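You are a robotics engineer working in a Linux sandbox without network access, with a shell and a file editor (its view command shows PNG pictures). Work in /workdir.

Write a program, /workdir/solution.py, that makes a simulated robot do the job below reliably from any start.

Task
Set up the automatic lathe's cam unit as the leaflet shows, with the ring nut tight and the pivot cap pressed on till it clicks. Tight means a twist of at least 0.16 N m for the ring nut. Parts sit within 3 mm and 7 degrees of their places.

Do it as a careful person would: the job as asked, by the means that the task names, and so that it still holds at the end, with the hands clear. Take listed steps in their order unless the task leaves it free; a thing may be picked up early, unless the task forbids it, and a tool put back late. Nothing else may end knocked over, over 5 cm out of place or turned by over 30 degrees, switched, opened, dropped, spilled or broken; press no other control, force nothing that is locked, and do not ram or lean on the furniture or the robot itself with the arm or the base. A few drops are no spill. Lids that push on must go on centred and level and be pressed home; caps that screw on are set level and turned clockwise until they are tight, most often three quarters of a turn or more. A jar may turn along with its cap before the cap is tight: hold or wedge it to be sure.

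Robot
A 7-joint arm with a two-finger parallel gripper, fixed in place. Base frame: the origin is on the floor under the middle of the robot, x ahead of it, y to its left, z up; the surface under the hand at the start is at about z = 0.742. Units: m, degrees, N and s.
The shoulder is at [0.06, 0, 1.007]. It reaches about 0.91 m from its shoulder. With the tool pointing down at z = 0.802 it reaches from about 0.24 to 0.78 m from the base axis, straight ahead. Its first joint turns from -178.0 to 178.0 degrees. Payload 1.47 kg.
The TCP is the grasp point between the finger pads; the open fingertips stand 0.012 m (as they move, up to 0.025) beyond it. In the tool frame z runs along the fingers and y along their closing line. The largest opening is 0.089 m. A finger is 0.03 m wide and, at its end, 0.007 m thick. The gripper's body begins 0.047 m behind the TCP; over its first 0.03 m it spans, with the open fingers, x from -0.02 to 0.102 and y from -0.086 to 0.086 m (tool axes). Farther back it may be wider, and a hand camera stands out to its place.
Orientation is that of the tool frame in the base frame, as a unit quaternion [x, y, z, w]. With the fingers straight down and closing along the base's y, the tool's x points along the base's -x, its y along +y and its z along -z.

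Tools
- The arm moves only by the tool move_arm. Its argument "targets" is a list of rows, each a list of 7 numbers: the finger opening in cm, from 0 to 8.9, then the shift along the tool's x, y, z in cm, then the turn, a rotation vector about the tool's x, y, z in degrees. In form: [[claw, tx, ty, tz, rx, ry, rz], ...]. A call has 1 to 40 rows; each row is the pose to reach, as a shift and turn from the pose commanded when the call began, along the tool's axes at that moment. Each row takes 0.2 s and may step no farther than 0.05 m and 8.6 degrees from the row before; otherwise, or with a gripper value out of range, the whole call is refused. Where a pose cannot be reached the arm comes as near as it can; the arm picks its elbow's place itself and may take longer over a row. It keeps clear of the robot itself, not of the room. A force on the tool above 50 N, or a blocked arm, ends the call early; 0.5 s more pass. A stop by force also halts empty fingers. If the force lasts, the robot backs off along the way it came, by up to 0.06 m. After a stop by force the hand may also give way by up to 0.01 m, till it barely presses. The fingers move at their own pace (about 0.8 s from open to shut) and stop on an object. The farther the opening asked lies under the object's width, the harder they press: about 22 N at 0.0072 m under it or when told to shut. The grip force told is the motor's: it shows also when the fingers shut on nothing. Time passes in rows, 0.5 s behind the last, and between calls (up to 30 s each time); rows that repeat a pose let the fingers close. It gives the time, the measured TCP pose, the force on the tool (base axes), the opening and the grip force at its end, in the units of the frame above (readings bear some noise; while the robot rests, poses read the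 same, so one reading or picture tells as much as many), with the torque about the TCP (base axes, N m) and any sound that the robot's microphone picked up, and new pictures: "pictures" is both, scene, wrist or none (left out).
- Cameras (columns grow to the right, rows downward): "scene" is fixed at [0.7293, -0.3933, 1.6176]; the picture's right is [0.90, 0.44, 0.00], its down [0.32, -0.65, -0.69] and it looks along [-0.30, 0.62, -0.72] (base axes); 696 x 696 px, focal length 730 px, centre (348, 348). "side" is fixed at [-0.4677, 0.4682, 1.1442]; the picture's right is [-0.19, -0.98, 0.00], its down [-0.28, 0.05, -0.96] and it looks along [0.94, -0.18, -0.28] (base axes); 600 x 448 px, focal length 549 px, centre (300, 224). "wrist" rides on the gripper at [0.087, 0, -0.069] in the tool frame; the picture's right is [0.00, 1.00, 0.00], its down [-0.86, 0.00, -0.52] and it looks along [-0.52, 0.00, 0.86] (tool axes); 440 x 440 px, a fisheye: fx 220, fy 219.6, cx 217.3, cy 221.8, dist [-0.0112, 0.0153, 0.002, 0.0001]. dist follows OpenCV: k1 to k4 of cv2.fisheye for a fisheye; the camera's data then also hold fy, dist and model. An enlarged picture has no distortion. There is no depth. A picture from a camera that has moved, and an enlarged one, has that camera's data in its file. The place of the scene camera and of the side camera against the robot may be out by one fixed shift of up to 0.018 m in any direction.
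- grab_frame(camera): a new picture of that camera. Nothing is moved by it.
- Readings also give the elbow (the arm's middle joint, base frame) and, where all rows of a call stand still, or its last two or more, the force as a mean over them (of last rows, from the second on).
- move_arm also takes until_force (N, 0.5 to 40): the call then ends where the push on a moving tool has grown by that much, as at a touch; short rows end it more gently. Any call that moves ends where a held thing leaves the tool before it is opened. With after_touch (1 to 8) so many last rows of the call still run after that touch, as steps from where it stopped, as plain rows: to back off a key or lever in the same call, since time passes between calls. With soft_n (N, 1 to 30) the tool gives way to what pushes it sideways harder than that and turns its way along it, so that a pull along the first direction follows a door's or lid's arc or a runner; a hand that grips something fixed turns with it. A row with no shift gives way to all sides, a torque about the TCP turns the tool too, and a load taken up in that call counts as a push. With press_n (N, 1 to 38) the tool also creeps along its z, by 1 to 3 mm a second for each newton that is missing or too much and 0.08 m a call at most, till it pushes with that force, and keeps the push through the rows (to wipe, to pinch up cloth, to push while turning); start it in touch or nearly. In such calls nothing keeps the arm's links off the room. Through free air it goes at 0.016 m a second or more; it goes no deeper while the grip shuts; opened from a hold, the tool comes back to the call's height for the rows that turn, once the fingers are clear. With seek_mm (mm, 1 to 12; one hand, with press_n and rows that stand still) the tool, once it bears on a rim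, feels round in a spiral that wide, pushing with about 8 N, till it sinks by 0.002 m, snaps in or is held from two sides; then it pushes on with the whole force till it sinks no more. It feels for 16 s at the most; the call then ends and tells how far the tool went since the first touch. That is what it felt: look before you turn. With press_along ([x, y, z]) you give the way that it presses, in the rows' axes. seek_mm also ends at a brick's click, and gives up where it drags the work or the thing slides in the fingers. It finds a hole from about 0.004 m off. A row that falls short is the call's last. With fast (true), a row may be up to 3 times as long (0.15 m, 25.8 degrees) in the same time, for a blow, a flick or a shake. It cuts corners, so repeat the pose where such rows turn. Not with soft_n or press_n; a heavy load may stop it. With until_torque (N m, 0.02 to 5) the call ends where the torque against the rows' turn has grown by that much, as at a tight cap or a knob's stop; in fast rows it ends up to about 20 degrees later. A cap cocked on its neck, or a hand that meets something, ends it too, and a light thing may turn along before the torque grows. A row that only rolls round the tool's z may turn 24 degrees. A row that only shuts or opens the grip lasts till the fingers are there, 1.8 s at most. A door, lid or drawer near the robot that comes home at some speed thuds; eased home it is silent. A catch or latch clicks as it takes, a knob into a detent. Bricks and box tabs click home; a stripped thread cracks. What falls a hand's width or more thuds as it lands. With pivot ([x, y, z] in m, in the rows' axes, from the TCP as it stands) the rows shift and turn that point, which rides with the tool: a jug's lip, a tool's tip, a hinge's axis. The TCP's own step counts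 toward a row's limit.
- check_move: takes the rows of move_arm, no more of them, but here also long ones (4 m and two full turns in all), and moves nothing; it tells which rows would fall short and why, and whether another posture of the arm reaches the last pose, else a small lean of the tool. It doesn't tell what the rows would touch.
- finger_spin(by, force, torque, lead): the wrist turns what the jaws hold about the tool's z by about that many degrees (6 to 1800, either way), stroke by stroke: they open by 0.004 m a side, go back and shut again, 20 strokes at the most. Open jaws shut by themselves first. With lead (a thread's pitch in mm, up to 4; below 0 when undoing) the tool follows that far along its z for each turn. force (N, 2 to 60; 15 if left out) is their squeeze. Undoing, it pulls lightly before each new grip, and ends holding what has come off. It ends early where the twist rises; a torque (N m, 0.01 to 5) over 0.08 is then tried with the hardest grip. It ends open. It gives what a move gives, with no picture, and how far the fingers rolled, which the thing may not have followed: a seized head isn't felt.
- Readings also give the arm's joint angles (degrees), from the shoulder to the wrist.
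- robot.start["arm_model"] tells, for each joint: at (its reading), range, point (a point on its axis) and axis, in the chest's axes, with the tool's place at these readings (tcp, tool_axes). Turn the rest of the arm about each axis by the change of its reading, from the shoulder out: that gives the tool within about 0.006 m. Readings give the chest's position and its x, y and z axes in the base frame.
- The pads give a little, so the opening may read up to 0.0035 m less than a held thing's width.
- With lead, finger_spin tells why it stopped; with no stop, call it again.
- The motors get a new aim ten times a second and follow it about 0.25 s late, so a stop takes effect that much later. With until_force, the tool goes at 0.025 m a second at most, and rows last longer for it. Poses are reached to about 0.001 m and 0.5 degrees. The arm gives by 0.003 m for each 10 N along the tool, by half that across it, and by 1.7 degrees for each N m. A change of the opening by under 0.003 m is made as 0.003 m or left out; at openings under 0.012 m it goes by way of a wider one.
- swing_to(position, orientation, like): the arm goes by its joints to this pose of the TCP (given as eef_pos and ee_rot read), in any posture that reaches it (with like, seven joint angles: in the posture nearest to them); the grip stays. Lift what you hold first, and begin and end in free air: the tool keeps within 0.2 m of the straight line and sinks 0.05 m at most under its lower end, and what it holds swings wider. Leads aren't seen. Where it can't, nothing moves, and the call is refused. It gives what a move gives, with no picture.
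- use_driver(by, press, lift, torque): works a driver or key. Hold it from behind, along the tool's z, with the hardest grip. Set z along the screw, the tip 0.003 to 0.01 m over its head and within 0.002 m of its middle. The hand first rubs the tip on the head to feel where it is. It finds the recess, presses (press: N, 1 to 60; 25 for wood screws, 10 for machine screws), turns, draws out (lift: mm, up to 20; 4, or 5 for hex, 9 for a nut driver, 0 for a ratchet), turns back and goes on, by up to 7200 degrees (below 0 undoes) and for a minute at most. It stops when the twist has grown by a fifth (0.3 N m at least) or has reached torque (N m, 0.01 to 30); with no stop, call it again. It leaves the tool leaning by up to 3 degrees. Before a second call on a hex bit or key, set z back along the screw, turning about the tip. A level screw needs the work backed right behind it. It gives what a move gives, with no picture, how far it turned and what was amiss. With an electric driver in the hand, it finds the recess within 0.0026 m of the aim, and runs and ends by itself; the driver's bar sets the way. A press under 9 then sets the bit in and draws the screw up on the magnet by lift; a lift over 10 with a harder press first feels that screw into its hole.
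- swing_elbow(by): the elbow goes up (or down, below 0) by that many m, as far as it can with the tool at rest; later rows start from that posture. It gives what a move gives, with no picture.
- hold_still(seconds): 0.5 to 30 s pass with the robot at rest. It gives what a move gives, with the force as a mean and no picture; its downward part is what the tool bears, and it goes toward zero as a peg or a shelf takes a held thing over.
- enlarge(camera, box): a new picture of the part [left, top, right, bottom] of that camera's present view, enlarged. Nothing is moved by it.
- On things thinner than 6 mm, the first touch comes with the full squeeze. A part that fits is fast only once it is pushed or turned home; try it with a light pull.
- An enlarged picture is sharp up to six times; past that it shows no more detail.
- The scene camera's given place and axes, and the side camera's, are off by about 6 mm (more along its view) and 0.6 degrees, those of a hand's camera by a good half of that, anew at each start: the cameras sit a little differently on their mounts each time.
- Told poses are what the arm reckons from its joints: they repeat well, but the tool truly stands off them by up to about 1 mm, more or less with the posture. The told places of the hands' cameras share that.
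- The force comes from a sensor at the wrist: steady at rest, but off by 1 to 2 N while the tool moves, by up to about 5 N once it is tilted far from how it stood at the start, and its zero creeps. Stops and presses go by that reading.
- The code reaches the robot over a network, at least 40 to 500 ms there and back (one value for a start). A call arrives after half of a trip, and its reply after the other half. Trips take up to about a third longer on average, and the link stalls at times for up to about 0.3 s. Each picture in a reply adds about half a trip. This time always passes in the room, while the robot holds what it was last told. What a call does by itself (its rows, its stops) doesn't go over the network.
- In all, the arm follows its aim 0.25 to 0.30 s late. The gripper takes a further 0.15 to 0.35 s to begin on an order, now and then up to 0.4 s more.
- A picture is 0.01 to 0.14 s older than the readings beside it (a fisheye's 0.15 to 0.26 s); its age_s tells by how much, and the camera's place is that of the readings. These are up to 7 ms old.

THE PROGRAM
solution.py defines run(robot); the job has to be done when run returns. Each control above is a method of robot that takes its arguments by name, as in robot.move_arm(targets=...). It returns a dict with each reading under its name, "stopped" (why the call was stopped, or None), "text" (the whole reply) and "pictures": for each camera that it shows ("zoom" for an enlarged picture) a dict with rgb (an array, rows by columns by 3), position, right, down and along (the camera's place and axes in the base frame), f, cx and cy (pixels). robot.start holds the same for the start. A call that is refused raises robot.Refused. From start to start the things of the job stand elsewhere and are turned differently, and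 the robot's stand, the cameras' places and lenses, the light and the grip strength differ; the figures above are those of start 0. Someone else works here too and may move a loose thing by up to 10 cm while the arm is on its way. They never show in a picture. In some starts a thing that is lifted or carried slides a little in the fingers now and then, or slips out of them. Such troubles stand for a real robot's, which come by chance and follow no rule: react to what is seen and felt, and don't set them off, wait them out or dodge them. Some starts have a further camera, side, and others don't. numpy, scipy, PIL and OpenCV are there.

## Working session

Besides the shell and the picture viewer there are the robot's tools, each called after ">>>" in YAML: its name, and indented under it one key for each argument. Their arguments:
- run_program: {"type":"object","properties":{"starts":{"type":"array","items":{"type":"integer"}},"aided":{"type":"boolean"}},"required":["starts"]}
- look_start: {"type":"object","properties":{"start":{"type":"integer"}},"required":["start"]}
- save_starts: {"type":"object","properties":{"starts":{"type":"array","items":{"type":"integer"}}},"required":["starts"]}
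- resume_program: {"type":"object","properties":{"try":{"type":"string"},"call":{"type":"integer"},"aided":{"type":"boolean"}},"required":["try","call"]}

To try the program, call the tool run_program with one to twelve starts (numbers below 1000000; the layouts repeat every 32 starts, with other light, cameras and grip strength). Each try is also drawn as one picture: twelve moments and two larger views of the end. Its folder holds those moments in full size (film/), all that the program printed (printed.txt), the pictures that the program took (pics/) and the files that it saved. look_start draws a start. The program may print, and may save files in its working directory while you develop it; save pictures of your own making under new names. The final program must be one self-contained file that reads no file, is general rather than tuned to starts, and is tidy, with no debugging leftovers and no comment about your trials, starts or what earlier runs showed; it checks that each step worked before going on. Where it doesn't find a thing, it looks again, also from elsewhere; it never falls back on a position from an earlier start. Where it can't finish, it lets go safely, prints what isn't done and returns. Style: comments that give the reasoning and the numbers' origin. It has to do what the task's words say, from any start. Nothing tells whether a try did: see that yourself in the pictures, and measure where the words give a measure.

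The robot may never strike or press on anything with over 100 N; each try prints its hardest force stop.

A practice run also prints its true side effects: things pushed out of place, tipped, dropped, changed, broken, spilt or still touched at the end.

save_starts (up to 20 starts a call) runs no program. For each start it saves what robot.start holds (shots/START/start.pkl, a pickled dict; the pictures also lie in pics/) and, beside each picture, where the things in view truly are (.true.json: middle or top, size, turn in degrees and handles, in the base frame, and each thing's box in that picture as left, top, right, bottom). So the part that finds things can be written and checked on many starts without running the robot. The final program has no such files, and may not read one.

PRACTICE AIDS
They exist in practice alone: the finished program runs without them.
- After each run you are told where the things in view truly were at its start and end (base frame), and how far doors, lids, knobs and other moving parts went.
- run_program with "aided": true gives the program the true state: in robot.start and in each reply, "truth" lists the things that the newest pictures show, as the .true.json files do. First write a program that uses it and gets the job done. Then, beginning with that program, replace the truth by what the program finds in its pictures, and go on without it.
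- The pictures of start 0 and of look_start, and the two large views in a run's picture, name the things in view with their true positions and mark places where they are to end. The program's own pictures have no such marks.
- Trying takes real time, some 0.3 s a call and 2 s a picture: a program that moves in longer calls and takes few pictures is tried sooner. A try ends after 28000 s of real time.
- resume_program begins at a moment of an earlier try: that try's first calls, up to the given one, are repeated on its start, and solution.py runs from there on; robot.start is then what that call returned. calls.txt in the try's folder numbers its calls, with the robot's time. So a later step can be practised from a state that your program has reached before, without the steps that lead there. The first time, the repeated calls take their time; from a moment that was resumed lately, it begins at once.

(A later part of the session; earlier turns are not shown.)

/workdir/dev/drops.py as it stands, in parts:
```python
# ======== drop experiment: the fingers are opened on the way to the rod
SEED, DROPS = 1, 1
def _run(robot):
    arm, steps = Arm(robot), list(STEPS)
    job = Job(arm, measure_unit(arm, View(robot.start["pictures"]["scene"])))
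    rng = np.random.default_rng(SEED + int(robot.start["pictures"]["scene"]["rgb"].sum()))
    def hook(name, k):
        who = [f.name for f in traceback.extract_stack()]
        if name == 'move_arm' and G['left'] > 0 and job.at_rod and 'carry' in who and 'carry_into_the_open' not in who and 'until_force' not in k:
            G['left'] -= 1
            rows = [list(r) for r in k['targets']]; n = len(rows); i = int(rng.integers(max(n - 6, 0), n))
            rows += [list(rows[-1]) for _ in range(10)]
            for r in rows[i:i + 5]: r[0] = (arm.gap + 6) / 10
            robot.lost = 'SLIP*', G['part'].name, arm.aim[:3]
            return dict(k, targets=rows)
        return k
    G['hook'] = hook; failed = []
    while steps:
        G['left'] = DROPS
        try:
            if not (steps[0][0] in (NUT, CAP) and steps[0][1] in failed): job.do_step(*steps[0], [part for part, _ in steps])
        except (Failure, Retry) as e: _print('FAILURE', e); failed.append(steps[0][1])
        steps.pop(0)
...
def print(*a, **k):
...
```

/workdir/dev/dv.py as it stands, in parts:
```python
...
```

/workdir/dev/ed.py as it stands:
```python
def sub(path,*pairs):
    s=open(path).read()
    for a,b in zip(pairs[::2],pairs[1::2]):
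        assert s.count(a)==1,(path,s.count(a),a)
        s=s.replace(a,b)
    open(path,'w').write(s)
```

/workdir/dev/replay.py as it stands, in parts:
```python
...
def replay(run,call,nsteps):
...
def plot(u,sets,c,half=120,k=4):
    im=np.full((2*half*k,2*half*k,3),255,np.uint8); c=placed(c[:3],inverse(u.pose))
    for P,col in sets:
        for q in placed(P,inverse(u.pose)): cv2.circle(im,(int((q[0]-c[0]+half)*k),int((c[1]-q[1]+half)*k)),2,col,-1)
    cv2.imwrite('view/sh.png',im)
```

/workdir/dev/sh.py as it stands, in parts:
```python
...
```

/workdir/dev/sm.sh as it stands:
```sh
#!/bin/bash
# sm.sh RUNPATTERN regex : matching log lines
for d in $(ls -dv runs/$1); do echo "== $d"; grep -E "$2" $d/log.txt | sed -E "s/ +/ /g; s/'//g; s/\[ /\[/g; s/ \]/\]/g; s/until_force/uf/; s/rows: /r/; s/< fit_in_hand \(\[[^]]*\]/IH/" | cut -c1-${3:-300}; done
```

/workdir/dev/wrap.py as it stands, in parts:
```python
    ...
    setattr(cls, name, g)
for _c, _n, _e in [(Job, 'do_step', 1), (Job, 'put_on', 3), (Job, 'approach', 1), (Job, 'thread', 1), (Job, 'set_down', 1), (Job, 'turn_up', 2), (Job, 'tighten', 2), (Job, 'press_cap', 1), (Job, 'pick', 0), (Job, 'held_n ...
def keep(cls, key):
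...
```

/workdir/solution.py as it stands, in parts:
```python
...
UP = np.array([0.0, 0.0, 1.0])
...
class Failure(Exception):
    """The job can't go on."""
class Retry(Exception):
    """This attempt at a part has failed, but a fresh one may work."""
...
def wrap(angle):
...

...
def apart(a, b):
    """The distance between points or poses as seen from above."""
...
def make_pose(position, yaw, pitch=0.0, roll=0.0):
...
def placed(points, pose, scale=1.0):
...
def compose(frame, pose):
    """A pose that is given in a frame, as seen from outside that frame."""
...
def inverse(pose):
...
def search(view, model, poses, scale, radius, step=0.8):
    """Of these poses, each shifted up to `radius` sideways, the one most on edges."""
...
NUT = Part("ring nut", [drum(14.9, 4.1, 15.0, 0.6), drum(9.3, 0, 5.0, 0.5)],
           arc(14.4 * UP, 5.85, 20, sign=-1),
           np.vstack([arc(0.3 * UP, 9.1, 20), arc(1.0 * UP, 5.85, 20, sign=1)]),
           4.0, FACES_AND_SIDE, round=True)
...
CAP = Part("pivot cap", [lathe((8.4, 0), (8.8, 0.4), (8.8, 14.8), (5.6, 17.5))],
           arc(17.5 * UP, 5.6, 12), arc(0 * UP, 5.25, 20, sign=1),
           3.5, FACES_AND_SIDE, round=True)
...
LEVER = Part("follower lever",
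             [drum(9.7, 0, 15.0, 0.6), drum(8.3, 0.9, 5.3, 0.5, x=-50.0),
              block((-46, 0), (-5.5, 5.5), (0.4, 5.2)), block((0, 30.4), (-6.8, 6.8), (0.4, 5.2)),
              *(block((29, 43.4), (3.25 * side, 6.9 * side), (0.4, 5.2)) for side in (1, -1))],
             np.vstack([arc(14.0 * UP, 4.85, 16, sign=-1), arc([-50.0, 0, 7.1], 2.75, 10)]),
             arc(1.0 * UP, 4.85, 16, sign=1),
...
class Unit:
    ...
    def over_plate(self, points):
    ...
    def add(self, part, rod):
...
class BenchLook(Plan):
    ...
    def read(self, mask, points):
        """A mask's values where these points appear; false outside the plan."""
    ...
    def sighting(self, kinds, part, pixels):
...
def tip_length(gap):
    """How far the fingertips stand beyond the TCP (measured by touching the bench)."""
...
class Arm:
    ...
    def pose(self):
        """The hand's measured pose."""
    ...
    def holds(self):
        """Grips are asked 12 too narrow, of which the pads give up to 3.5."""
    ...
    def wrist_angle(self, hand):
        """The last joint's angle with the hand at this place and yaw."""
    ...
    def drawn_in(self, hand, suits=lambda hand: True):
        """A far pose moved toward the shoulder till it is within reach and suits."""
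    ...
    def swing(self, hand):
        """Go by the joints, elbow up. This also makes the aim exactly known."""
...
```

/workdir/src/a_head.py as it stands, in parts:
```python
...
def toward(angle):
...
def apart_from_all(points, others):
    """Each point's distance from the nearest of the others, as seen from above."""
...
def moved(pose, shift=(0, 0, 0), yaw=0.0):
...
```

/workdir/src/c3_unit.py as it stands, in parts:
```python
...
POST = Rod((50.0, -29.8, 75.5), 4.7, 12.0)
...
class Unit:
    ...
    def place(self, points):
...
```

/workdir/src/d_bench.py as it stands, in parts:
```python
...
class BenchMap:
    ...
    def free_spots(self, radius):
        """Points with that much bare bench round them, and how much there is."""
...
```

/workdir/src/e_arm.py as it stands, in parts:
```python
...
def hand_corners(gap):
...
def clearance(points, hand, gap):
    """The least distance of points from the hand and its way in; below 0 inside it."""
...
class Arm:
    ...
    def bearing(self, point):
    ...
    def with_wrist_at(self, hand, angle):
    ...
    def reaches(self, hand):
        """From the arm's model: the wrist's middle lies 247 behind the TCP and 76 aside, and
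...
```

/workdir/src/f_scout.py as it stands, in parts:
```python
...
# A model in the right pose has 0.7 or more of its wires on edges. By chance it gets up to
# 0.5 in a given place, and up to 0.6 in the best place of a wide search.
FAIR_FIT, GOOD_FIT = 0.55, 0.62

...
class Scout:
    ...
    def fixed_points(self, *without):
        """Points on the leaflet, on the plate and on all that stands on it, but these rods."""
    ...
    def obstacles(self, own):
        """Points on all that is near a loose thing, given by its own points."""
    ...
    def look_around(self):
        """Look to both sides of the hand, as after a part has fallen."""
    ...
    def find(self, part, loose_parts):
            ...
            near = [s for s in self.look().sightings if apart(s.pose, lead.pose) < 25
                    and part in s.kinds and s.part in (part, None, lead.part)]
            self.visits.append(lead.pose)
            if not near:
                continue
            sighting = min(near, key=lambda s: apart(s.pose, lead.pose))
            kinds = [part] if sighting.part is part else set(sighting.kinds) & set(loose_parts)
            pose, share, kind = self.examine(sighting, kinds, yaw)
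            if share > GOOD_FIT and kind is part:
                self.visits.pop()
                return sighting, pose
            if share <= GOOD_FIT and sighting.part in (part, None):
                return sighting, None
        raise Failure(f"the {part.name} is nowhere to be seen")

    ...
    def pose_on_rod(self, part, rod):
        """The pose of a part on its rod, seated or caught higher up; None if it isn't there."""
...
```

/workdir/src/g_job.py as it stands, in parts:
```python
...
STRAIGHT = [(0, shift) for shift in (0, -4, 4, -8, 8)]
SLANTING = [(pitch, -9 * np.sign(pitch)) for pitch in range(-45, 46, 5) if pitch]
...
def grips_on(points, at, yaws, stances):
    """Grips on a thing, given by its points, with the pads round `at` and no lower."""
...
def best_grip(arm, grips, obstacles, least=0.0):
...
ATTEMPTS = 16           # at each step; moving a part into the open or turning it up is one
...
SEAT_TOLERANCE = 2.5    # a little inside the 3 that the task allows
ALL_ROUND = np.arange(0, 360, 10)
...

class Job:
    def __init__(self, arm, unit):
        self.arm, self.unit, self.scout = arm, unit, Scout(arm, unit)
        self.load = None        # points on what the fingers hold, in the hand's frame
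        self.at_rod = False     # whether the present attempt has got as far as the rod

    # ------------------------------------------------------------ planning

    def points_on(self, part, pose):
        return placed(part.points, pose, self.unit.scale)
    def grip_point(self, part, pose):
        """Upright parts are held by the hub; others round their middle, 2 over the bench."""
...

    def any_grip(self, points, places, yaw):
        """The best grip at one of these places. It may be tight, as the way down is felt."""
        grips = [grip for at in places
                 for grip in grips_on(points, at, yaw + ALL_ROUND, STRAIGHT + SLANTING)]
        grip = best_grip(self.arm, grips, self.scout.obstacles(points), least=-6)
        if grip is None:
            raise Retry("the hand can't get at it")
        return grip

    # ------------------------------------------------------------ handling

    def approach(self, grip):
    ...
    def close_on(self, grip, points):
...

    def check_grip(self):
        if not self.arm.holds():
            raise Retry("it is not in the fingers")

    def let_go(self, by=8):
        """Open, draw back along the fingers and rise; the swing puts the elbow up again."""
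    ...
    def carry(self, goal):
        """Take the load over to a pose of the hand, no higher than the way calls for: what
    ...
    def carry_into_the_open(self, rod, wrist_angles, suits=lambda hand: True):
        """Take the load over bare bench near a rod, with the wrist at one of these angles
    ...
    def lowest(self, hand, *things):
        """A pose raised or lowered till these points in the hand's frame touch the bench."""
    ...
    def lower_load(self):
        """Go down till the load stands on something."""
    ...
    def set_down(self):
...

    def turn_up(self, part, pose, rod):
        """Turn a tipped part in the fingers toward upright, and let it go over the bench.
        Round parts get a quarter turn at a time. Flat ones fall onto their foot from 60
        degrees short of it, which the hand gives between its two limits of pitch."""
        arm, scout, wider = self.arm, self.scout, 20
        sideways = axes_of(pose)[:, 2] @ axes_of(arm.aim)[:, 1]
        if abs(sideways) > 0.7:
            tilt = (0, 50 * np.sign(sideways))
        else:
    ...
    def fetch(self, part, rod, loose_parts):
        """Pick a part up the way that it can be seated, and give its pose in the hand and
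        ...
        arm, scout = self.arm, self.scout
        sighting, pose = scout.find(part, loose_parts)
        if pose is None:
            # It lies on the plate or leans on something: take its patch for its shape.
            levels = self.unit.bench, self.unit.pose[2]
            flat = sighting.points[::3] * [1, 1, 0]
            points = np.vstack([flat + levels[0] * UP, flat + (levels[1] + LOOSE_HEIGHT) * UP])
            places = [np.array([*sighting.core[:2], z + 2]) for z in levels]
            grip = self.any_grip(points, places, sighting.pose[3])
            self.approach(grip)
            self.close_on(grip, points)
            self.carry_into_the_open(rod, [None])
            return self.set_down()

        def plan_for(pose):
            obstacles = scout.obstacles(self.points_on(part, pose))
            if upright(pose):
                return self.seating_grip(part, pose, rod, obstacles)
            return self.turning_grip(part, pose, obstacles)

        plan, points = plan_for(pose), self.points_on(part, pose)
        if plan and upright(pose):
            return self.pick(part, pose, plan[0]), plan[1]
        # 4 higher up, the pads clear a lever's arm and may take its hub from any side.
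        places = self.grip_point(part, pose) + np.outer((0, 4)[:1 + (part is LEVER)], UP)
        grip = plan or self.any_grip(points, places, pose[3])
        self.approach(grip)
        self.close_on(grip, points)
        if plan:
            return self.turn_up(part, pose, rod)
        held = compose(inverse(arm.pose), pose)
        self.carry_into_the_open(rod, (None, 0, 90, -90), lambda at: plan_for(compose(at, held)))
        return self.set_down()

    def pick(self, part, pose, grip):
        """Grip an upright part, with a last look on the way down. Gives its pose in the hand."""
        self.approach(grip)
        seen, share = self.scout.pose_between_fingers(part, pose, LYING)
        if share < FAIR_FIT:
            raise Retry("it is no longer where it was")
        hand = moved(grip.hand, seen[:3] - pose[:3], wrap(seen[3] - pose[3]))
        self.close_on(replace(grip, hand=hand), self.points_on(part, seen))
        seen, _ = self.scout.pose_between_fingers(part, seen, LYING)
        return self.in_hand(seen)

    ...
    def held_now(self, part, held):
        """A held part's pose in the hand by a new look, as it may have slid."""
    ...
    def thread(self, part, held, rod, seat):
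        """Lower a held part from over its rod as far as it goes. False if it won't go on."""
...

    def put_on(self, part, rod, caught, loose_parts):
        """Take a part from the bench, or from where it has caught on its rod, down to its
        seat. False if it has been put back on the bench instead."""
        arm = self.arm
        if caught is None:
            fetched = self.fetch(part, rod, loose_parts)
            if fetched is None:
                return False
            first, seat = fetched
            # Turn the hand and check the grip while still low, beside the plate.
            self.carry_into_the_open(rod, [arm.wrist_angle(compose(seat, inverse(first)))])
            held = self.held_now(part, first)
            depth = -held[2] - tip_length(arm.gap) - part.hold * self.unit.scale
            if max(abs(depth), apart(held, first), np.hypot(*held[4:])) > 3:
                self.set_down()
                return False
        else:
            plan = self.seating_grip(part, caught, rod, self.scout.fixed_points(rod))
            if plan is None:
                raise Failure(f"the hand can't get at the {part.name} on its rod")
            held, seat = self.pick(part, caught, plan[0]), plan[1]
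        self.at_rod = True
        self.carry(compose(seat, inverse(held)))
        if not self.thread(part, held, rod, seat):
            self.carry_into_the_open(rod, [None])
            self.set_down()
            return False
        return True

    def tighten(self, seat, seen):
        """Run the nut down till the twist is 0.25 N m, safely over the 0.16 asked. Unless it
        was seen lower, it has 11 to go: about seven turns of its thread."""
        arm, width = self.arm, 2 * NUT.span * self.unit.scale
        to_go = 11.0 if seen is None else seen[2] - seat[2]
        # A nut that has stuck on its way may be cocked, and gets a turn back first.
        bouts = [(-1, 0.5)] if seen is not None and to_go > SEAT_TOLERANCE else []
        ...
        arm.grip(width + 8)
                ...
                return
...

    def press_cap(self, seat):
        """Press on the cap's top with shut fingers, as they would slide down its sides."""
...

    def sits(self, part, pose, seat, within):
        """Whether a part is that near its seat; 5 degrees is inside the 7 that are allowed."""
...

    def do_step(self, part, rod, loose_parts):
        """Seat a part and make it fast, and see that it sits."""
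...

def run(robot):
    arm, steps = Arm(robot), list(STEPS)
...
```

```bash
cd /workdir && python - <<'EOF'
import sys; sys.path.insert(0,'dev')
from ed import sub
sub('src/f_scout.py','''# 0.5 in a given place, and up to 0.6 in the best place of a wide search.
FAIR_FIT, GOOD_FIT = 0.55, 0.62''','''# 0.4 in a given place on the bench, 0.5 on a stack, and 0.6 as the best of a wide search.
POOR_FIT, FAIR_FIT, GOOD_FIT = 0.45, 0.55, 0.62''',
'''            if share > GOOD_FIT and kind is part:
                self.visits.pop()
                return sighting, pose
            if share <= GOOD_FIT and sighting.part in (part, None):
                return sighting, None
''','''            points = placed(kind.points, pose, self.unit.scale)
            flat = share > GOOD_FIT and self.unit.over_plate(points).mean() < 0.05
            if flat and kind is part:
                self.visits.pop()
                return sighting, pose
            if not flat and sighting.part in (part, None):
                return sighting, None
''')
sub('src/g_job.py','''        if share < FAIR_FIT:
            raise''','''        if share < POOR_FIT:
            raise''','''        if share < FAIR_FIT:
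            return''','''        if share < POOR_FIT:
            return''',
'''    def any_grip(self, points, places, yaw):
        """The best grip at one of these places. It may be tight, as the way down is felt."""
        grips = [grip for at in places
                 for grip in grips_on(points, at, yaw + ALL_ROUND, STRAIGHT + SLANTING)]
        grip = best_grip(self.arm, grips, self.scout.obstacles(points), least=-6)
        if grip is None:
            raise Retry("the hand can't get at it")
        return grip

''','',
'''    def check_grip(self):''','''    def grab(self, points, places, yaw, obstacles):
        """Grip a thing anyhow, at one of these places. It may be tight, as the way is felt."""
        grips = [grip for at in places
                 for grip in grips_on(points, at, yaw + ALL_ROUND, STRAIGHT + SLANTING)]
        grip = best_grip(self.arm, grips, obstacles, least=-6)
        if grip is None:
            raise Retry("the hand can't get at it")
        self.approach(grip)
        self.close_on(grip, points)

    def check_grip(self):''',
'''            grip = self.any_grip(points, places, sighting.pose[3])
            self.approach(grip)
            self.close_on(grip, points)
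            self.carry_into_the_open(rod, [None])
            return self.set_down()
''','''            self.grab(points, places, sighting.pose[3], scout.obstacles(points))
            return self.put_aside(rod)
''',
'''        # 4 higher up, the pads clear a lever's arm and may take its hub from any side.
        places = self.grip_point(part, pose) + np.outer((0, 4)[:1 + (part is LEVER)], UP)
        grip = plan or self.any_grip(points, places, pose[3])
        self.approach(grip)
        self.close_on(grip, points)
        if plan:
            return self.turn_up(part, pose, rod)
        held = compose(inverse(arm.pose), pose)
        self.carry_into_the_open(rod, (None, 0, 90, -90), lambda at: plan_for(compose(at, held)))
        return self.set_down()
''','''        if plan:
            self.approach(plan)
            self.close_on(plan, points)
            return self.turn_up(part, pose, rod)
        self.grab_part(part, pose, scout.obstacles(points))
        held = compose(inverse(arm.pose), pose)
        return self.put_aside(rod, (None, 0, 90, -90), lambda at: plan_for(compose(at, held)))

    def grab_part(self, part, pose, obstacles):
        # 4 higher up, the pads clear a lever's arm and may take its hub from any side.
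        places = self.grip_point(part, pose) + np.outer((0, 4) if part is LEVER else 0, UP)
        self.grab(self.points_on(part, pose), places, pose[3], obstacles)
''',
'''    def turn_up(self''','''    def put_aside(self, rod, wrist_angles=(None,), suits=lambda hand: True):
        self.carry_into_the_open(rod, wrist_angles, suits)
        self.set_down()

    def turn_up(self''')
s=open('src/g_job.py').read()
a=s.index('    def put_on('); b=s.index('    def tighten(')
s=s[:a]+'''    def put_on(self, part, rod, loose_parts):
        """Take a part from the bench down its rod. False if it has been put aside instead."""
        arm, fetched = self.arm, self.fetch(part, rod, loose_parts)
        if fetched is None:
            return False
        first, seat = fetched
        # Turn the hand and check the grip while still low, beside the plate.
        self.carry_into_the_open(rod, [arm.wrist_angle(compose(seat, inverse(first)))])
        held = self.held_now(part, first)
        depth = -held[2] - tip_length(arm.gap) - part.hold * self.unit.scale
        if max(abs(depth), apart(held, first), np.hypot(*held[4:])) < 3:
            self.at_rod = True
            self.carry(compose(seat, inverse(held)))
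            if self.thread(part, held, rod, seat):
                return True
        self.put_aside(rod)
        return False

'''+s[b:]
a=s.index('    def do_step('); b=s.index('def run(')
s=s[:a]+'''    def attempt(self, part, rod, seen, loose_parts):
        """One go at seating a part and making it fast; `seen` is its pose if it is on the rod
        already. False if it has only been put better for the next go."""
        arm, seat = self.arm, self.unit.seat(rod)
        # This puts the elbow up again and starts the aim afresh.
        arm.swing(arm.drawn_in(make_pose(arm.aim[:3] + 10 * UP, arm.aim[3])))
        # The nut rests 12 over its seat before it is turned, the cap 2 before it is pressed.
        slack = 13.5 if part is NUT else 4.0 if part is CAP else SEAT_TOLERANCE
        if seen is None:
            if not self.put_on(part, rod, loose_parts):
                return False
        elif not sits(part, seen, seat, slack):
            self.grab_part(part, seen, self.scout.fixed_points(rod))
            self.put_aside(rod)
            return False
        if part is NUT:
            self.tighten(seat, seen)
        if part is CAP:
            self.press_cap(seat)
        self.let_go()
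        return True

    def do_step(self, part, rod, loose_parts):
        """Go at a part till it is seen to sit."""
        arm, scout = self.arm, self.scout
        scout.visits, arm.heard, seen = [], [], None
        for _ in range(ATTEMPTS):
            self.at_rod = seen is not None
            try:
                done = self.attempt(part, rod, seen, loose_parts)
            except Retry as why:
                print(f"{part.name}: {why}; trying again")
                done = False
                if self.load is not None and arm.holds():
                    self.lower_load()
                self.let_go()
                scout.look_around()
            seen = scout.pose_on_rod(part, rod) if self.at_rod else None
            if done and sits(part, seen, self.unit.seat(rod), SEAT_TOLERANCE):
                self.unit.add(part, rod)
                return
        raise Failure(f"the {part.name} won't go on")


'''+s[b:]
a=s.index('    def sits('); b=s.index('    def attempt(')
s=s[:a]+s[b:]
s=s.replace('''class Job:
''','''def sits(part, pose, seat, within):
    """Whether a part is that near its seat; 5 degrees is inside the 7 that are allowed."""
    return pose is not None and (np.linalg.norm(pose[:3] - seat[:3]) < within
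                                 and (part.round or abs(wrap(pose[3] - seat[3])) < 5))


class Job:
''')
open('src/g_job.py','w').write(s)
sub('dev/wrap.py',"(Job, 'put_on', 3)","(Job, 'attempt', 3)")
sub('dev/drops.py','SEED, DROPS = 1, 1','SEED, DROPS = 2, 1','''            if not (steps[0][0] in (NUT, CAP) and steps[0][1] in failed): job.do_step''','''            if steps[0][1] not in failed: job.do_step''')
EOF
cat src/*.py dev/wrap.py dev/drops.py > solution.py; dev/sm.sh '020_start4' '^[<>!]|SLIP|TURNED' 150 | awk '/do_step pivot/{p=1} p' | grep -vE "put_on|held_now|< find|< pick"; dev/sm.sh '020_start0' '^[>!]|SLIP|TURNED|exam' 150 | awk '/do_step lever sp/{p=1} p' | grep -vE "put_on|held_now|< find|< pick" | head -20
```

```text
> do_step pivot cap
< look pivot cap[-146. -180.] pic164
< examine ([223.91 385.4 735.62 1.35 -0.01 0.] 0.96 pivot cap)
> approach G([223.9 385.4 764. 61.3 0. 0.],17.9)
< look pivot cap[33. -100.] pic169
< look pivot cap[31. -98.] pic170
< pose_on_rod None
< look pivot cap[32. -98.] pic173
< examine ([404.63 309.93 753.51 -0.13 -0.01 180.01] 0.85 pivot cap)
> approach G([409.5 296.6 766.5 289.9 35. 0.],18.0)
> turn_up pivot cap [404.63 309.93 753.51 -0.13 -0.01 180.01]
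TURNED pivot cap from [62. -127. 29.] unseen #789
< look pivot cap[49. -123.] pic175
TURNED pivot cap from [62. -127. 29.] unseen #793
< look pivot cap[49. -122.] pic176
TURNED pivot cap from [62. -127. 29.] unseen #797
< look pivot cap[48. -122.] pic177
< examine ([402.98 274.5 744.6 216.89 0. 89.98] 1.00 pivot cap)
> approach G([389.2 292.9 766.5 126.9 35. 0.],17.9)
> turn_up pivot cap [402.98 274.5 744.6 216.89 0. 89.98]
TURNED pivot cap from [5. -133. 29.] to [27. -133. 9.] tilt 0 #815
< look pivot cap[26. -132.] pic179
< look pivot cap[26. -132.] pic180
< look pivot cap[27. -132.] pic181
< examine ([376.3 290.68 735.62 1.43 0. 0.02] 0.98 pivot cap)
> approach G([376.3 290.7 764. 81.4 0. 0.],18.0)
> thread pivot cap
< thread True
> press_cap [467.04 342.31 817.26 312.9 0. 0.]
< pose_on_rod [467.26 341.83 817.65 312.96 0.06 -0.07]
> do_step lever spacer
< examine ([258.58 256.55 740.55 3.82 0.01 0.01] 0.91 lever spacer)
> approach G([258.6 256.5 771.4 53.8 0. 0.],19.5)
SLIP* lever spacer from [83. -104. 75.] to [-866. -214. -730.] tilt 90 #432
< examine ([363.8 644.26 750.26 167.71 -0. 90.] 0.46 lever spacer)
< examine ([364.15 644.86 750.26 174. 0. 89.99] 0.51 lever spacer)
< examine ([364.04 644.9 750.26 172.86 0. 89.99] 0.48 lever spacer)
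< examine ([363.77 644.59 750.26 167.99 -0. 89.99] 0.49 lever spacer)
< examine ([364.06 645.1 750.26 174.01 0. 90.] 0.46 lever spacer)
< examine ([364. 644.81 750.26 174.39 0. 90.] 0.49 lever spacer)
< examine ([371.53 659.04 750.26 326.65 -0. 90.01] 0.48 lever spacer)
< examine ([372.68 658.59 750.26 322.44 0. 90.] 0.48 lever spacer)
< examine ([363.54 644.46 750.26 167.21 -0. 90.] 0.49 lever spacer)
< examine ([367.19 660.76 750.26 348.4 -0. 90.] 0.51 lever spacer)
< examine ([362.39 645.38 750.26 142.73 -0. 89.99] 0.44 lever spacer)
< examine ([365.77 661.39 750.26 353.44 -0. 90.] 0.49 lever spacer)
< examine ([363.28 644.18 750.26 161.46 -0. 90.] 0.46 lever spacer)
< examine ([366.77 661.05 750.26 350.2 -0. 90.01] 0.54 lever spacer)
< examine ([365.54 661.57 750.26 354.42 -0. 90.] 0.48 lever spacer)
< examine ([365.8 661.38 750.26 353.82 -0. 90.] 0.48 lever spacer)
```

>>> run_program:
  starts: [0,5,6,7,9,10]
  aided: true

```text
start 0: the program ran to its end; ended at 2011 s after 949 calls; force stops 0; side effects: none; picture: runs/021_start0/film.png
truly, at the start (base frame, m): worm wheel middle [0.551, 0.414, 0.75], turned 55.0 degrees; red plate cam middle [0.262, 0.526, 0.749], turned 115.0 degrees; yellow plate cam middle [0.368, 0.655, 0.749], turned -22.0 degrees; blue plate cam middle [0.331, 0.276, 0.749], turned 8.0 degrees; lever spacer middle [0.259, 0.257, 0.75], turned -43.0 degrees; follower lever middle [0.411, 0.207, 0.749], turned 77.0 degrees; follower lever middle [0.593, 0.123, 0.749], turned 12.0 degrees; follower lever middle [0.784, 0.131, 0.749], turned -10.0 degrees; ring nut middle [0.644, 0.189, 0.749], turned -42.0 degrees; pivot cap middle [0.49, 0.193, 0.75], turned 155.0 degrees
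truly, at the end (base frame, m): worm wheel middle [0.539, 0.298, 0.769], turned -42.0 degrees; red plate cam middle [0.536, 0.306, 0.784], turned -45.0 degrees; yellow plate cam middle [0.543, 0.302, 0.799], turned -43.0 degrees; blue plate cam middle [0.539, 0.3, 0.814], turned -41.0 degrees; lever spacer middle [0.557, 0.242, 0.769], turned 162.0 degrees; follower lever middle [0.551, 0.248, 0.784], turned -42.0 degrees; follower lever middle [0.21, 0.036, 0.053], turned -20.0 degrees; follower lever middle [0.551, 0.247, 0.799], turned -42.0 degrees; ring nut middle [0.539, 0.298, 0.83], turned 67.0 degrees; pivot cap middle [0.46, 0.153, 0.75], turned -164.0 degrees
FAILURE the follower lever is nowhere to be seen

start 5: the program ran to its end; ended at 1542 s after 845 calls; force stops 0; side effects: none; picture: runs/021_start5/film.png
truly, at the start (base frame, m): worm wheel middle [0.455, 0.501, 0.752], turned -102.0 degrees; red plate cam middle [0.334, 0.595, 0.751], turned 28.0 degrees; yellow plate cam middle [0.157, 0.44, 0.751], turned 151.0 degrees; blue plate cam middle [0.359, 0.292, 0.751], turned -94.0 degrees; lever spacer middle [0.389, 0.11, 0.752], turned 151.0 degrees; follower lever middle [0.52, 0.071, 0.751], turned 48.0 degrees; follower lever middle [0.467, 0.19, 0.751], turned 177.0 degrees; follower lever middle [0.627, 0.197, 0.751], turned 139.0 degrees; ring nut middle [0.184, 0.651, 0.751], turned 125.0 degrees; pivot cap middle [0.314, 0.389, 0.753], turned -113.0 degrees
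truly, at the end (base frame, m): worm wheel middle [0.421, 0.408, 0.772], turned -49.0 degrees; red plate cam middle [0.419, 0.417, 0.789], turned -49.0 degrees; yellow plate cam middle [0.426, 0.412, 0.805], turned -50.0 degrees; blue plate cam middle [0.422, 0.41, 0.821], turned -49.0 degrees; lever spacer middle [0.432, 0.347, 0.772], turned 60.0 degrees; follower lever middle [0.426, 0.353, 0.821], turned -49.0 degrees; follower lever middle [0.426, 0.353, 0.789], turned -49.0 degrees; follower lever middle [0.427, 0.354, 0.805], turned -50.0 degrees; ring nut middle [0.421, 0.409, 0.837], turned -64.0 degrees; pivot cap middle [0.432, 0.347, 0.839], turned -35.0 degrees; leaflet middle [0.616, 0.607, 0.88], turned -46.0 degrees

start 6: the program ran to its end; ended at 1429 s after 676 calls; force stops 0; side effects: cu spacer on the floor; picture: runs/021_start6/film.png
truly, at the start (base frame, m): worm wheel middle [0.777, 0.086, 0.74], turned 23.0 degrees; red plate cam middle [0.704, 0.344, 0.74], turned 30.0 degrees; yellow plate cam middle [0.608, 0.45, 0.74], turned -179.0 degrees; blue plate cam middle [0.571, 0.274, 0.74], turned 127.0 degrees; lever spacer middle [0.474, 0.036, 0.74], turned 140.0 degrees; follower lever middle [0.603, -0.11, 0.74], turned -66.0 degrees; follower lever middle [0.522, -0.221, 0.74], turned 148.0 degrees; follower lever middle [0.742, -0.211, 0.74], turned 25.0 degrees; ring nut middle [0.533, 0.093, 0.74], turned 91.0 degrees; pivot cap middle [0.652, -0.195, 0.741], turned 133.0 degrees
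truly, at the end (base frame, m): worm wheel middle [0.702, 0.111, 0.759], turned -90.0 degrees; red plate cam middle [0.707, 0.118, 0.775], turned -90.0 degrees; yellow plate cam middle [0.708, 0.111, 0.79], turned -90.0 degrees; blue plate cam middle [0.704, 0.112, 0.805], turned -90.0 degrees; lever spacer middle [-0.847, -0.138, 0.002], turned 140.0 degrees; follower lever middle [0.603, -0.11, 0.74], turned -66.0 degrees; follower lever middle [0.522, -0.221, 0.74], turned 148.0 degrees; follower lever middle [0.742, -0.211, 0.74], turned 25.0 degrees; ring nut middle [0.702, 0.111, 0.82], turned -172.0 degrees; pivot cap middle [0.652, -0.195, 0.741], turned 133.0 degrees
FAILURE the lever spacer is nowhere to be seen

start 7: the program ran to its end; ended at 1608 s after 978 calls; force stops 0; side effects: cu lever2 on the floor; picture: runs/021_start7/film.png
truly, at the start (base frame, m): worm wheel middle [0.371, 0.375, 0.742], turned 33.0 degrees; red plate cam middle [0.342, 0.591, 0.741], turned -139.0 degrees; yellow plate cam middle [0.313, 0.445, 0.741], turned -133.0 degrees; blue plate cam middle [0.52, 0.574, 0.741], turned 43.0 degrees; lever spacer middle [0.263, 0.399, 0.742], turned 101.0 degrees; follower lever middle [0.452, 0.3, 0.741], turned 163.0 degrees; follower lever middle [0.581, 0.277, 0.741], turned 60.0 degrees; follower lever middle [0.575, 0.373, 0.741], turned -132.0 degrees; ring nut middle [0.227, 0.587, 0.741], turned -135.0 degrees; pivot cap middle [0.755, 0.218, 0.743], turned -66.0 degrees
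truly, at the end (base frame, m): worm wheel middle [0.461, 0.36, 0.742], turned -149.0 degrees; red plate cam middle [0.342, 0.591, 0.741], turned -139.0 degrees; yellow plate cam middle [0.313, 0.445, 0.741], turned -133.0 degrees; blue plate cam middle [0.52, 0.574, 0.741], turned 43.0 degrees; lever spacer middle [0.478, 0.459, 0.762], turned -71.0 degrees; follower lever middle [0.472, 0.464, 0.778], turned -40.0 degrees; follower lever middle [0.472, 0.464, 0.794], turned -40.0 degrees; follower lever middle [0.73, 0.052, 0.001], turned 150.0 degrees; ring nut middle [0.227, 0.587, 0.741], turned -135.0 degrees; pivot cap middle [0.755, 0.218, 0.743], turned -66.0 degrees; leaflet middle [0.577, 0.767, 0.863], turned -30.0 degrees
FAILURE the worm wheel won't go on
FAILURE the follower lever is nowhere to be seen

start 9: the program ran to its end; ended at 2546 s after 1256 calls; force stops 0; side effects: none; picture: runs/021_start9/film.png
truly, at the start (base frame, m): worm wheel middle [0.219, 0.5, 0.741], turned -108.0 degrees; red plate cam middle [0.144, 0.44, 0.74], turned 155.0 degrees; yellow plate cam middle [0.346, 0.565, 0.74], turned -115.0 degrees; blue plate cam middle [0.47, 0.506, 0.74], turned -169.0 degrees; lever spacer middle [0.64, 0.356, 0.741], turned 48.0 degrees; follower lever middle [0.344, 0.363, 0.74], turned 110.0 degrees; follower lever middle [0.575, 0.146, 0.74], turned -65.0 degrees; follower lever middle [0.734, 0.131, 0.74], turned -73.0 degrees; ring nut middle [0.442, 0.203, 0.74], turned 53.0 degrees; pivot cap middle [0.247, 0.307, 0.741], turned 159.0 degrees
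truly, at the end (base frame, m): worm wheel middle [0.468, 0.357, 0.759], turned -50.0 degrees; red plate cam middle [0.467, 0.365, 0.775], turned -53.0 degrees; yellow plate cam middle [0.473, 0.361, 0.79], turned -50.0 degrees; blue plate cam middle [0.469, 0.359, 0.804], turned -50.0 degrees; lever spacer middle [0.477, 0.3, 0.759], turned -65.0 degrees; follower lever middle [0.472, 0.305, 0.79], turned -49.0 degrees; follower lever middle [0.472, 0.306, 0.775], turned -50.0 degrees; follower lever middle [0.473, 0.306, 0.804], turned -50.0 degrees; ring nut middle [0.468, 0.357, 0.82], turned -46.0 degrees; pivot cap middle [0.423, 0.213, 0.741], turned -47.0 degrees; leaflet middle [0.679, 0.524, 0.857], turned -46.0 degrees
FAILURE the pivot cap won't go on

start 10: the program ran to its end; ended at 2105 s after 1166 calls; force stops 0; side effects: none; picture: runs/021_start10/film.png
truly, at the start (base frame, m): worm wheel middle [0.231, 0.587, 0.74], turned -51.0 degrees; red plate cam middle [0.356, 0.285, 0.739], turned 125.0 degrees; yellow plate cam middle [0.343, 0.472, 0.739], turned -49.0 degrees; blue plate cam middle [0.322, 0.186, 0.739], turned 103.0 degrees; lever spacer middle [0.458, 0.092, 0.74], turned 91.0 degrees; follower lever middle [0.619, 0.064, 0.739], turned -127.0 degrees; follower lever middle [0.627, 0.263, 0.739], turned 135.0 degrees; follower lever middle [0.43, 0.16, 0.739], turned 38.0 degrees; ring nut middle [0.156, 0.361, 0.739], turned -74.0 degrees; pivot cap middle [0.351, 0.37, 0.741], turned 33.0 degrees
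truly, at the end (base frame, m): worm wheel middle [0.46, 0.345, 0.759], turned -50.0 degrees; red plate cam middle [0.337, 0.29, 0.739], turned 86.0 degrees; yellow plate cam middle [0.343, 0.472, 0.739], turned -49.0 degrees; blue plate cam middle [0.322, 0.186, 0.739], turned 103.0 degrees; lever spacer middle [0.47, 0.286, 0.759], turned 30.0 degrees; follower lever middle [0.465, 0.292, 0.79], turned -49.0 degrees; follower lever middle [0.464, 0.291, 0.806], turned -50.0 degrees; follower lever middle [0.465, 0.291, 0.775], turned -49.0 degrees; ring nut middle [0.156, 0.361, 0.739], turned -74.0 degrees; pivot cap middle [0.47, 0.286, 0.823], turned -90.0 degrees; leaflet middle [0.62, 0.535, 0.874], turned -55.0 degrees
FAILURE the red cam won't go on
```

```bash
cd /workdir; dev/sm.sh '021_start*' '^!|SLIP|TURNED.* to ' 100 | grep -v "not in the fingers" | sed -E 's/follower |pivot |worm |ring |lever s/ /; s/ #[0-9]+$//; s/\.//g; s/ from//; s/ +/ /g' | uniq -c | sed -E 's/^ +1 //; s/^ +//' | tr '\n' '|' | sed 's/==/\n==/g'
```

```text
== runs/021_start0|SLIP* wheel [-110 18 63] to [-121 29 9] tilt 0|SLIP* red cam [-112 -7 61] to [-129 68 8] tilt 0|SLIP* yellow cam [-112 -68 60] to [-140 -51 8] tilt 180|TURNED yellow cam [-97 -59 54] to [-91 -60 8] tilt 0|SLIP* blue cam [-115 -67 60] to [-112 -80 8] tilt 0|TURNED nut [-111 -69 31] to [-92 -79 16] tilt 90|TURNED nut [-107 -87 28] to [-91 -88 8] tilt 0|SLIP* pacer [-11 -101 60] to [39 -50 25] tilt 90|TURNED pacer [86 -189 29] to [69 -175 9] tilt 180|TURNED lever [104 -172 36] to [42 -29 43] tilt 0|SLIP* lever [114 -170 58] to [64 -131 10] tilt 90|TURNED lever [198 -112 36] to [189 -114 8] tilt 0|! find Failure(the lever is nowhere to be seen)|
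== runs/021_start5|SLIP* wheel [-119 31 64] to [-166 -40 10] tilt 0|SLIP* red cam [-121 -1 61] to [-120 2 9] tilt 0|SLIP* yellow cam [-117 -63 66] to [-140 24 9] tilt 0|SLIP* blue cam [-129 -67 61] to [-72 -143 9] tilt 180|TURNED blue cam [-111 54 54] to [-109 34 9] tilt 0|SLIP* nut [-107 -5 66] to [-164 76 9] tilt 180|TURNED nut [-118 27 32] to [-99 32 17] tilt 90|TURNED nut [-124 45 28] to [-113 48 9] tilt 0|SLIP* pacer [85 -107 81] to [60 -138 10] tilt 180|SLIP* lever [91 -140 58] to [45 -31 47] tilt 0|SLIP* lever [94 -140 58] to [70 -93 9] tilt 0|SLIP* lever [220 -111 58] to [120 -156 9] tilt 0|SLIP* cap [10 -107 78] to [84 -234 11] tilt 0|
== runs/021_start6|SLIP* wheel [-77 -113 64] to [-117 -131 8] tilt 180|TURNED wheel [73 -118 54] to [60 -118 8] tilt 0|SLIP* red cam [-41 -129 60] to [-74 -96 8] tilt 180|TURNED red cam [-97 -167 54] to [-105 -173 8] tilt 0|SLIP* yellow cam [-34 -128 60] to [-15 -110 8] tilt 0|SLIP* blue cam [-114 -58 61] to [-35 -112 8] tilt 0|SLIP* nut [10 -110 57] to [15 -51 22] tilt 0|SLIP* pacer [55 -104 90] to [253 -1549 -730] tilt 90|! find Failure(the pacer is nowhere to be seen)|
== runs/021_start7|SLIP* wheel [94 -120 90] to [-32 -55 27] tilt 169|SLIP wheel [-28 -78 23] to [-32 -51 27] tilt 169|! do_step Failure("the wheel wont go on")|SLIP* pacer [25 -107 80] to [31 -81 8] tilt 0|SLIP* lever [351 -114 58] to [149 -69 10] tilt 90|TURNED lever [201 8 36] to [176 6 10] tilt 90|TURNED lever [319 -40 36] to [294 -38 10] tilt 90|TURNED lever [-334 -95 36] to [-350 -116 10] tilt 90|TURNED lever [-307 -188 36] to [-326 -213 10] tilt 90|TURNED lever [-343 -77 36] to [-359 -100 10] tilt 90|TURNED lever [-379 -195 36] to [506 -183 -733] tilt 0|SLIP* lever [181 -189 58] to [80 -88 25] tilt 2|! find Failure(the lever is nowhere to be seen)|
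== runs/021_start9|SLIP* wheel [-111 -14 63] to [-48 -7 23] tilt 0|! pick Retry(it is no longer where it was)|SLIP* red cam [-112 -9 60] to [-122 27 8] tilt 0|SLIP* yellow cam [-112 1 60] to [-104 -24 8] tilt 0|SLIP* blue cam [-150 11 61] to [-80 29 14] tilt 19|SLIP* nut [43 -107 73] to [13 -38 22] tilt 0|SLIP* pacer [145 76 60] to [96 24 23] tilt 0|SLIP* lever [105 -149 58] to [80 -82 8] tilt 0|SLIP* lever [67 -146 57] to [63 -84 8] tilt 0|SLIP* lever [216 1 57] to [136 19 12] tilt 165|TURNED lever [202 -21 54] to [198 -24 8] tilt 0|SLIP* cap [19 -101 79] to [82 -128 9] tilt 90|! press_cap Retry("it doesnt click")|SLIP cap [50 -30 99] to [82 -128 9] tilt 90|4 ! press_cap Retry("it doesnt click")|SLIP cap [50 -29 100] to [82 -128 9] tilt 90|! do_step Failure("the cap wont go on")|
== runs/021_start10|SLIP* wheel [-158 -92 64] to [-158 37 12] tilt 7|SLIP* red cam [63 -125 85] to [34 -132 8] tilt 180|! do_step Failure("the red cam wont go on")|SLIP* pacer [73 -104 90] to [51 -31 28] tilt 0|SLIP* lever [220 -87 57] to [104 -106 8] tilt 170|TURNED lever [118 -144 54] to [118 -145 8] tilt 0|SLIP* lever [222 -51 58] to [-48 -9 24] tilt 152|TURNED lever [90 -136 54] to [78 -144 10] tilt 90|TURNED lever [197 -117 36] to [176 -98 10] tilt 90|TURNED lever [84 -136 36] to [58 -124 10] tilt 90|TURNED lever [212 -27 36] to [190 -7 10] tilt 90|TURNED lever [125 -150 36] to [108 -157 10] tilt 90|TURNED lever [410 -190 36] to [435 -208 10] tilt 90|TURNED lever [416 -115 36] to [410 64 8] tilt 170|TURNED lever [213 12 54] to [211 20 8] tilt 0|SLIP* lever [223 -80 58] to [43 -148 11] tilt 5|SLIP* cap [25 -101 82] to [36 -102 10] tilt 0|
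```

```bash
cd /workdir && dev/sm.sh '021_start7' '^[<>!]|SLIP|TURNED' 130 | awk '/SLIP/{p=1} /do_step lever/{p=0} p' | grep -vE "attempt|held_now|< pick" | head -44;  dev/sm.sh '021_start10' '^[<>!]|SLIP|TURNED' 130 | awk '/SLIP. red/{p=1} /do_step lever/{p=0} p' | grep -vE "attempt|held_now|< pick|look|find" | head -14; dev/sm.sh '021_start9' 'do_step|fit on_rod' | awk '/do_step pivot/{p=1} p' | head -9
```

```text
SLIP* worm wheel from [94. -120. 90.] to [-32. -55. 27.] tilt 169 #60
< look blue cam[14. 84.], lever spacer[-74. -213.], yellow cam[-72. -147.], ?[-25. -59.], red cam[-142. -23.] pic16
< look blue cam[12. 84.], lever spacer[-74. -213.], yellow cam[-74. -147.], ?[-43. -59.], follower lever[135. -169.], follower lev
< pose_on_rod None
< look yellow cam[-72. -147.], ?[-30. -59.], red cam[-143. -23.], follower lever[246. -105.], follower lever[182. -34.], ring nut[
< examine ([395.92 484.65 751.25 200.84 -0. 180.] 0.35 worm wheel)
< find (?[-30. -59.] None)
> approach G([387.8 475. 773.8 414.5 5. 0.],59.5)
SLIP worm wheel from [-28. -78. 23.] to [-32. -51. 27.] tilt 169 #88
< look blue cam[12. 85.], lever spacer[-74. -214.], yellow cam[-73. -146.], ?[-39. -47.], follower lever[134. -169.] pic22
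< look blue cam[14. 85.], lever spacer[-73. -215.], yellow cam[-72. -147.], ?[-22. -47.], red cam[-142. -22.], ring nut[-222. -93.
< look yellow cam[-73. -147.], ?[-33. -55.], red cam[-143. -24.], follower lever[247. -104.], follower lever[181. -34.], ring nut[
< examine ([399.93 488.04 751.25 193. -0.01 180.01] 0.39 worm wheel)
< find (?[-33. -55.] None)
> approach G([393.7 496.7 774. 158.2 -10. 0.],62.6)
> set_down
< look worm wheel[40. -126.], lever spacer[-74. -215.], yellow cam[-72. -146.], ?[-44. -269.], ?[28. 75.] pic26
< look worm wheel[39. -128.], lever spacer[-74. -214.], yellow cam[-74. -146.], follower lever[247. -105.], follower lever[134. -1
< examine ([407.84 394.62 751.23 183.16 0.1 179.9] 0.78 worm wheel)
< find (worm wheel[39. -128.] [407.84 394.62 751.23 183.16 0.1 179.9])
> approach G([407.9 394.6 757.5 423.2 0. 0.],53.7)
> set_down
< look worm wheel[121. -117.], lever spacer[-74. -213.], yellow cam[-73. -146.], follower lever[247. -105.], follower lever[136. -
< look worm wheel[121. -117.], yellow cam[-73. -147.], follower lever[248. -106.], follower lever[137. -169.] pic30
< examine ([478.41 349.83 751.23 174.55 0.09 179.9] 0.79 worm wheel)
< find (worm wheel[121. -117.] [478.41 349.83 751.23 174.55 0.09 179.9])
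> approach G([478.4 349.8 757.5 394.5 0. 0.],53.6)
> set_down
< look worm wheel[34. -122.], lever spacer[-74. -215.], yellow cam[-73. -147.], follower lever[133. -170.], ring nut[-224. -94.] p
< look worm wheel[34. -122.], lever spacer[-74. -215.], yellow cam[-73. -146.], follower lever[247. -105.], follower lever[133. -1
< examine ([408.08 401.35 751.23 183.79 0.08 179.93] 0.77 worm wheel)
< find (worm wheel[34. -122.] [408.08 401.35 751.23 183.79 0.08 179.93])
> approach G([408.1 401.4 757.5 443.8 0. 0.],53.7)
> set_down
< look pivot cap[419. -40.], worm wheel[116. -116.], lever spacer[-73. -213.], yellow cam[-73. -145.], follower lever[248. -106.],
< look worm wheel[115. -116.], yellow cam[-74. -146.], follower lever[247. -106.], follower lever[137. -168.] pic36
< examine ([473.4 354.25 751.24 175.29 0.07 179.94] 0.77 worm wheel)
< find (worm wheel[115. -116.] [473.4 354.25 751.24 175.29 0.07 179.94])
> approach G([465.1 354.9 762.1 175.3 35. 0.],53.7)
> turn_up worm wheel [473.4 354.25 751.24 175.29 0.07 179.94]
> set_down
< look blue cam[12. 85.], worm wheel[24. -121.], lever spacer[-75. -214.] pic38
< look worm wheel[25. -122.], lever spacer[-74. -215.], yellow cam[-74. -147.], follower lever[247. -106.], follower lever[133. -1
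< examine ([401.04 407.31 751.25 318.84 -0. 180.] 0.77 worm wheel)
SLIP* red cam from [63. -125. 85.] to [34. -132. 8.] tilt 180 #146
< pose_on_rod None
< examine ([390.37 230.28 746.42 312.7 0.04 179.99] 0.95 red cam)
> approach G([381.1 229.4 760.4 532.7 35. 0.],45.9)
> turn_up red cam [390.37 230.28 746.42 312.7 0.04 179.99]
> set_down
< examine ([321.21 301.88 746.41 98.42 -0.02 179.97] 0.98 red cam)
> approach G([329.8 298.3 760.5 328.4 35. 0.],44.9)
> turn_up red cam [321.21 301.88 746.41 98.42 -0.02 179.97]
> set_down
< examine ([389.06 235.38 746.42 74.26 -0.01 179.98] 0.97 red cam)
> approach G([382.8 242. 760.5 134.3 35. 0.],45.4)
> turn_up red cam [389.06 235.38 746.42 74.26 -0.01 179.98]
> set_down
> do_step pivot cap
 fit on_rod ([477.21 300.44 811.78 309.18 -0.02 -0.01] 0.90) pic213
 fit on_rod ([477.12 300.13 816.5 310.8 0. -0.01] 0.77) pic213
 fit on_rod ([477.26 300.46 819.52 301.86 -0.03 0.03] 0.71) pic213
 fit on_rod ([477.32 300.45 822.54 310.9 -0.01 0.] 0.63) pic213
 fit on_rod ([476.79 300.49 811.62 310.33 0. -0.] 0.69) pic216
 fit on_rod ([476.87 300.45 815.91 308. -0. 0.] 0.71) pic216
 fit on_rod ([477.2 300.39 819.31 307.69 0.01 0.01] 0.59) pic216
 fit on_rod ([477.28 300.36 822.46 300.61 -0.04 0.04] 0.65) pic216
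```

```bash
cd /workdir && cat > /tmp/r.py <<'EOF'
exec(open('dev/replay.py').read())
for run,call,n in (('021_start10',170,1),('021_start7',150,0)):
    job,D,k=replay(run,call,n); u=job.unit; m=job.scout.map; arm=job.arm
    spots,free=m.free_spots(45)
    fixed=job.scout.fixed_points(); loose=m.points[m.taken]+19*UP; corners=(hand_corners(45),hand_corners(65))
    sets=[(m.points[m.bare][::3],(225,225,225)),(spots,(180,255,180)),(fixed,(0,0,0)),(loose,(255,0,0))]; cnt=np.zeros(5); good=[]
    for sp in spots[::40]:
        for a in (90,-90):
            h=moved(job.lowest(arm.with_wrist_at(make_pose(sp,0,-85),a),*corners),2*UP); wrist=placed(247*UP,h); forearm=wrist-np.outer((0,70,140),toward(arm.bearing(wrist)))
            near=np.vstack([fixed,loose[apart(loose,h)<200]])
            c=[apart_from_all(forearm,fixed).min()>90,arm.reaches(h),apart(wrist,u.place(POST.tip))<450,clearance(fixed,h,65)>10,clearance(near,h,65)>10]; cnt+=c
            if all(c[:4]): sets.append((sp[None]+[0,a/30,0],(0,0,255) if c[4] else (0,160,255)))
    print(run,2*len(spots[::40]),cnt)
    plot(u,sets+[(arm.shoulder[None],(255,0,255))],u.place((30,-100,0)),520,1); cv2.imwrite(f'/tmp/{n}.png',cv2.imread('view/sh.png')[150:850])
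cv2.imwrite('view/sh.png',cv2.resize(np.hstack([cv2.imread(f'/tmp/{n}.png') for n in (1,0)]),None,fx=.7,fy=.7,interpolation=cv2.INTER_AREA))
EOF
python /tmp/r.py
```

```text
021_start10 758 [390. 506. 451. 385. 246.]
021_start7 756 [385. 214. 464. 381. 281.]
```

View /workdir/view/sh.png

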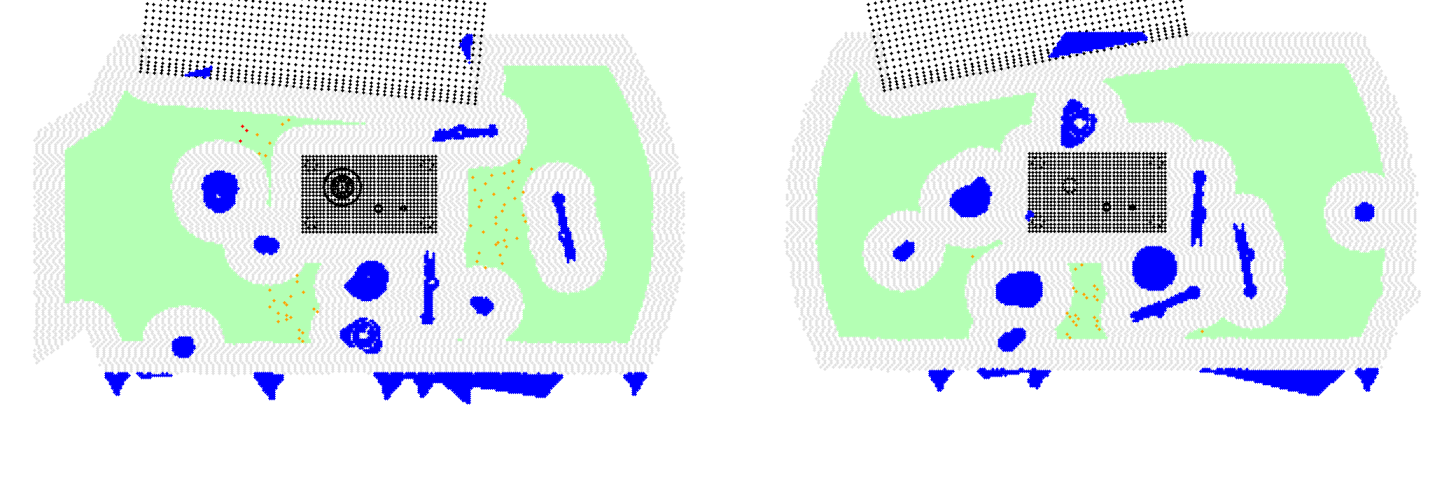

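```bash
cd /workdir && python dev/sh.py 021_start9 4 330 213 213r 216 216r; python dev/onrod.py '021*'
```

```text
('blue cam', '+') 4 share [0.91 0.94 0.95] dz [-0.16  0.1   0.17] dxy 0.33
('blue cam', '-') 4 share [0.23 0.27 0.4 ] dz [-0.68 -0.21  7.85] dxy 0.5
('follower lever', '+') 8 share [0.82 0.86 0.92] dz [-0.54 -0.27 -0.16] dxy 0.72
('follower lever', '-') 9 share [0.17 0.31 0.47] dz [-0.49  5.19 11.61] dxy 0.6
('lever spacer', '+') 3 share [0.73 0.77 0.84] dz [-0.15  0.28  0.96] dxy 0.46
('lever spacer', '-') 4 share [0.   0.04 0.14] dz [-0.3   0.    8.21] dxy 0.23
('pivot cap', '+') 2 share [0.72 0.86 1.  ] dz [0.49 0.57 0.64] dxy 0.3
('pivot cap', '-') 2 share [0.35 0.49 0.62] dz [-0.6   2.27  5.14] dxy 0.36
('red cam', '+') 4 share [0.95 0.97 0.99] dz [0.8  0.91 1.  ] dxy 0.68
('red cam', '-') 5 share [0.14 0.19 0.39] dz [-0.1   0.9   8.08] dxy 0.62
('ring nut', '+') 4 share [0.9  0.94 0.97] dz [0.02 0.36 0.42] dxy 0.68
('ring nut', '-') 4 share [0.16 0.22 0.32] dz [0.49 3.17 8.37] dxy 0.49
('worm wheel', '+') 5 share [0.72 0.76 0.81] dz [0.18 0.33 0.65] dxy 0.38
('yellow cam', '+') 4 share [0.97 0.98 0.99] dz [0.09 0.26 0.38] dxy 0.51
('yellow cam', '-') 4 share [0.15 0.21 0.39] dz [-1.01 -0.3  -0.01] dxy 0.56
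```

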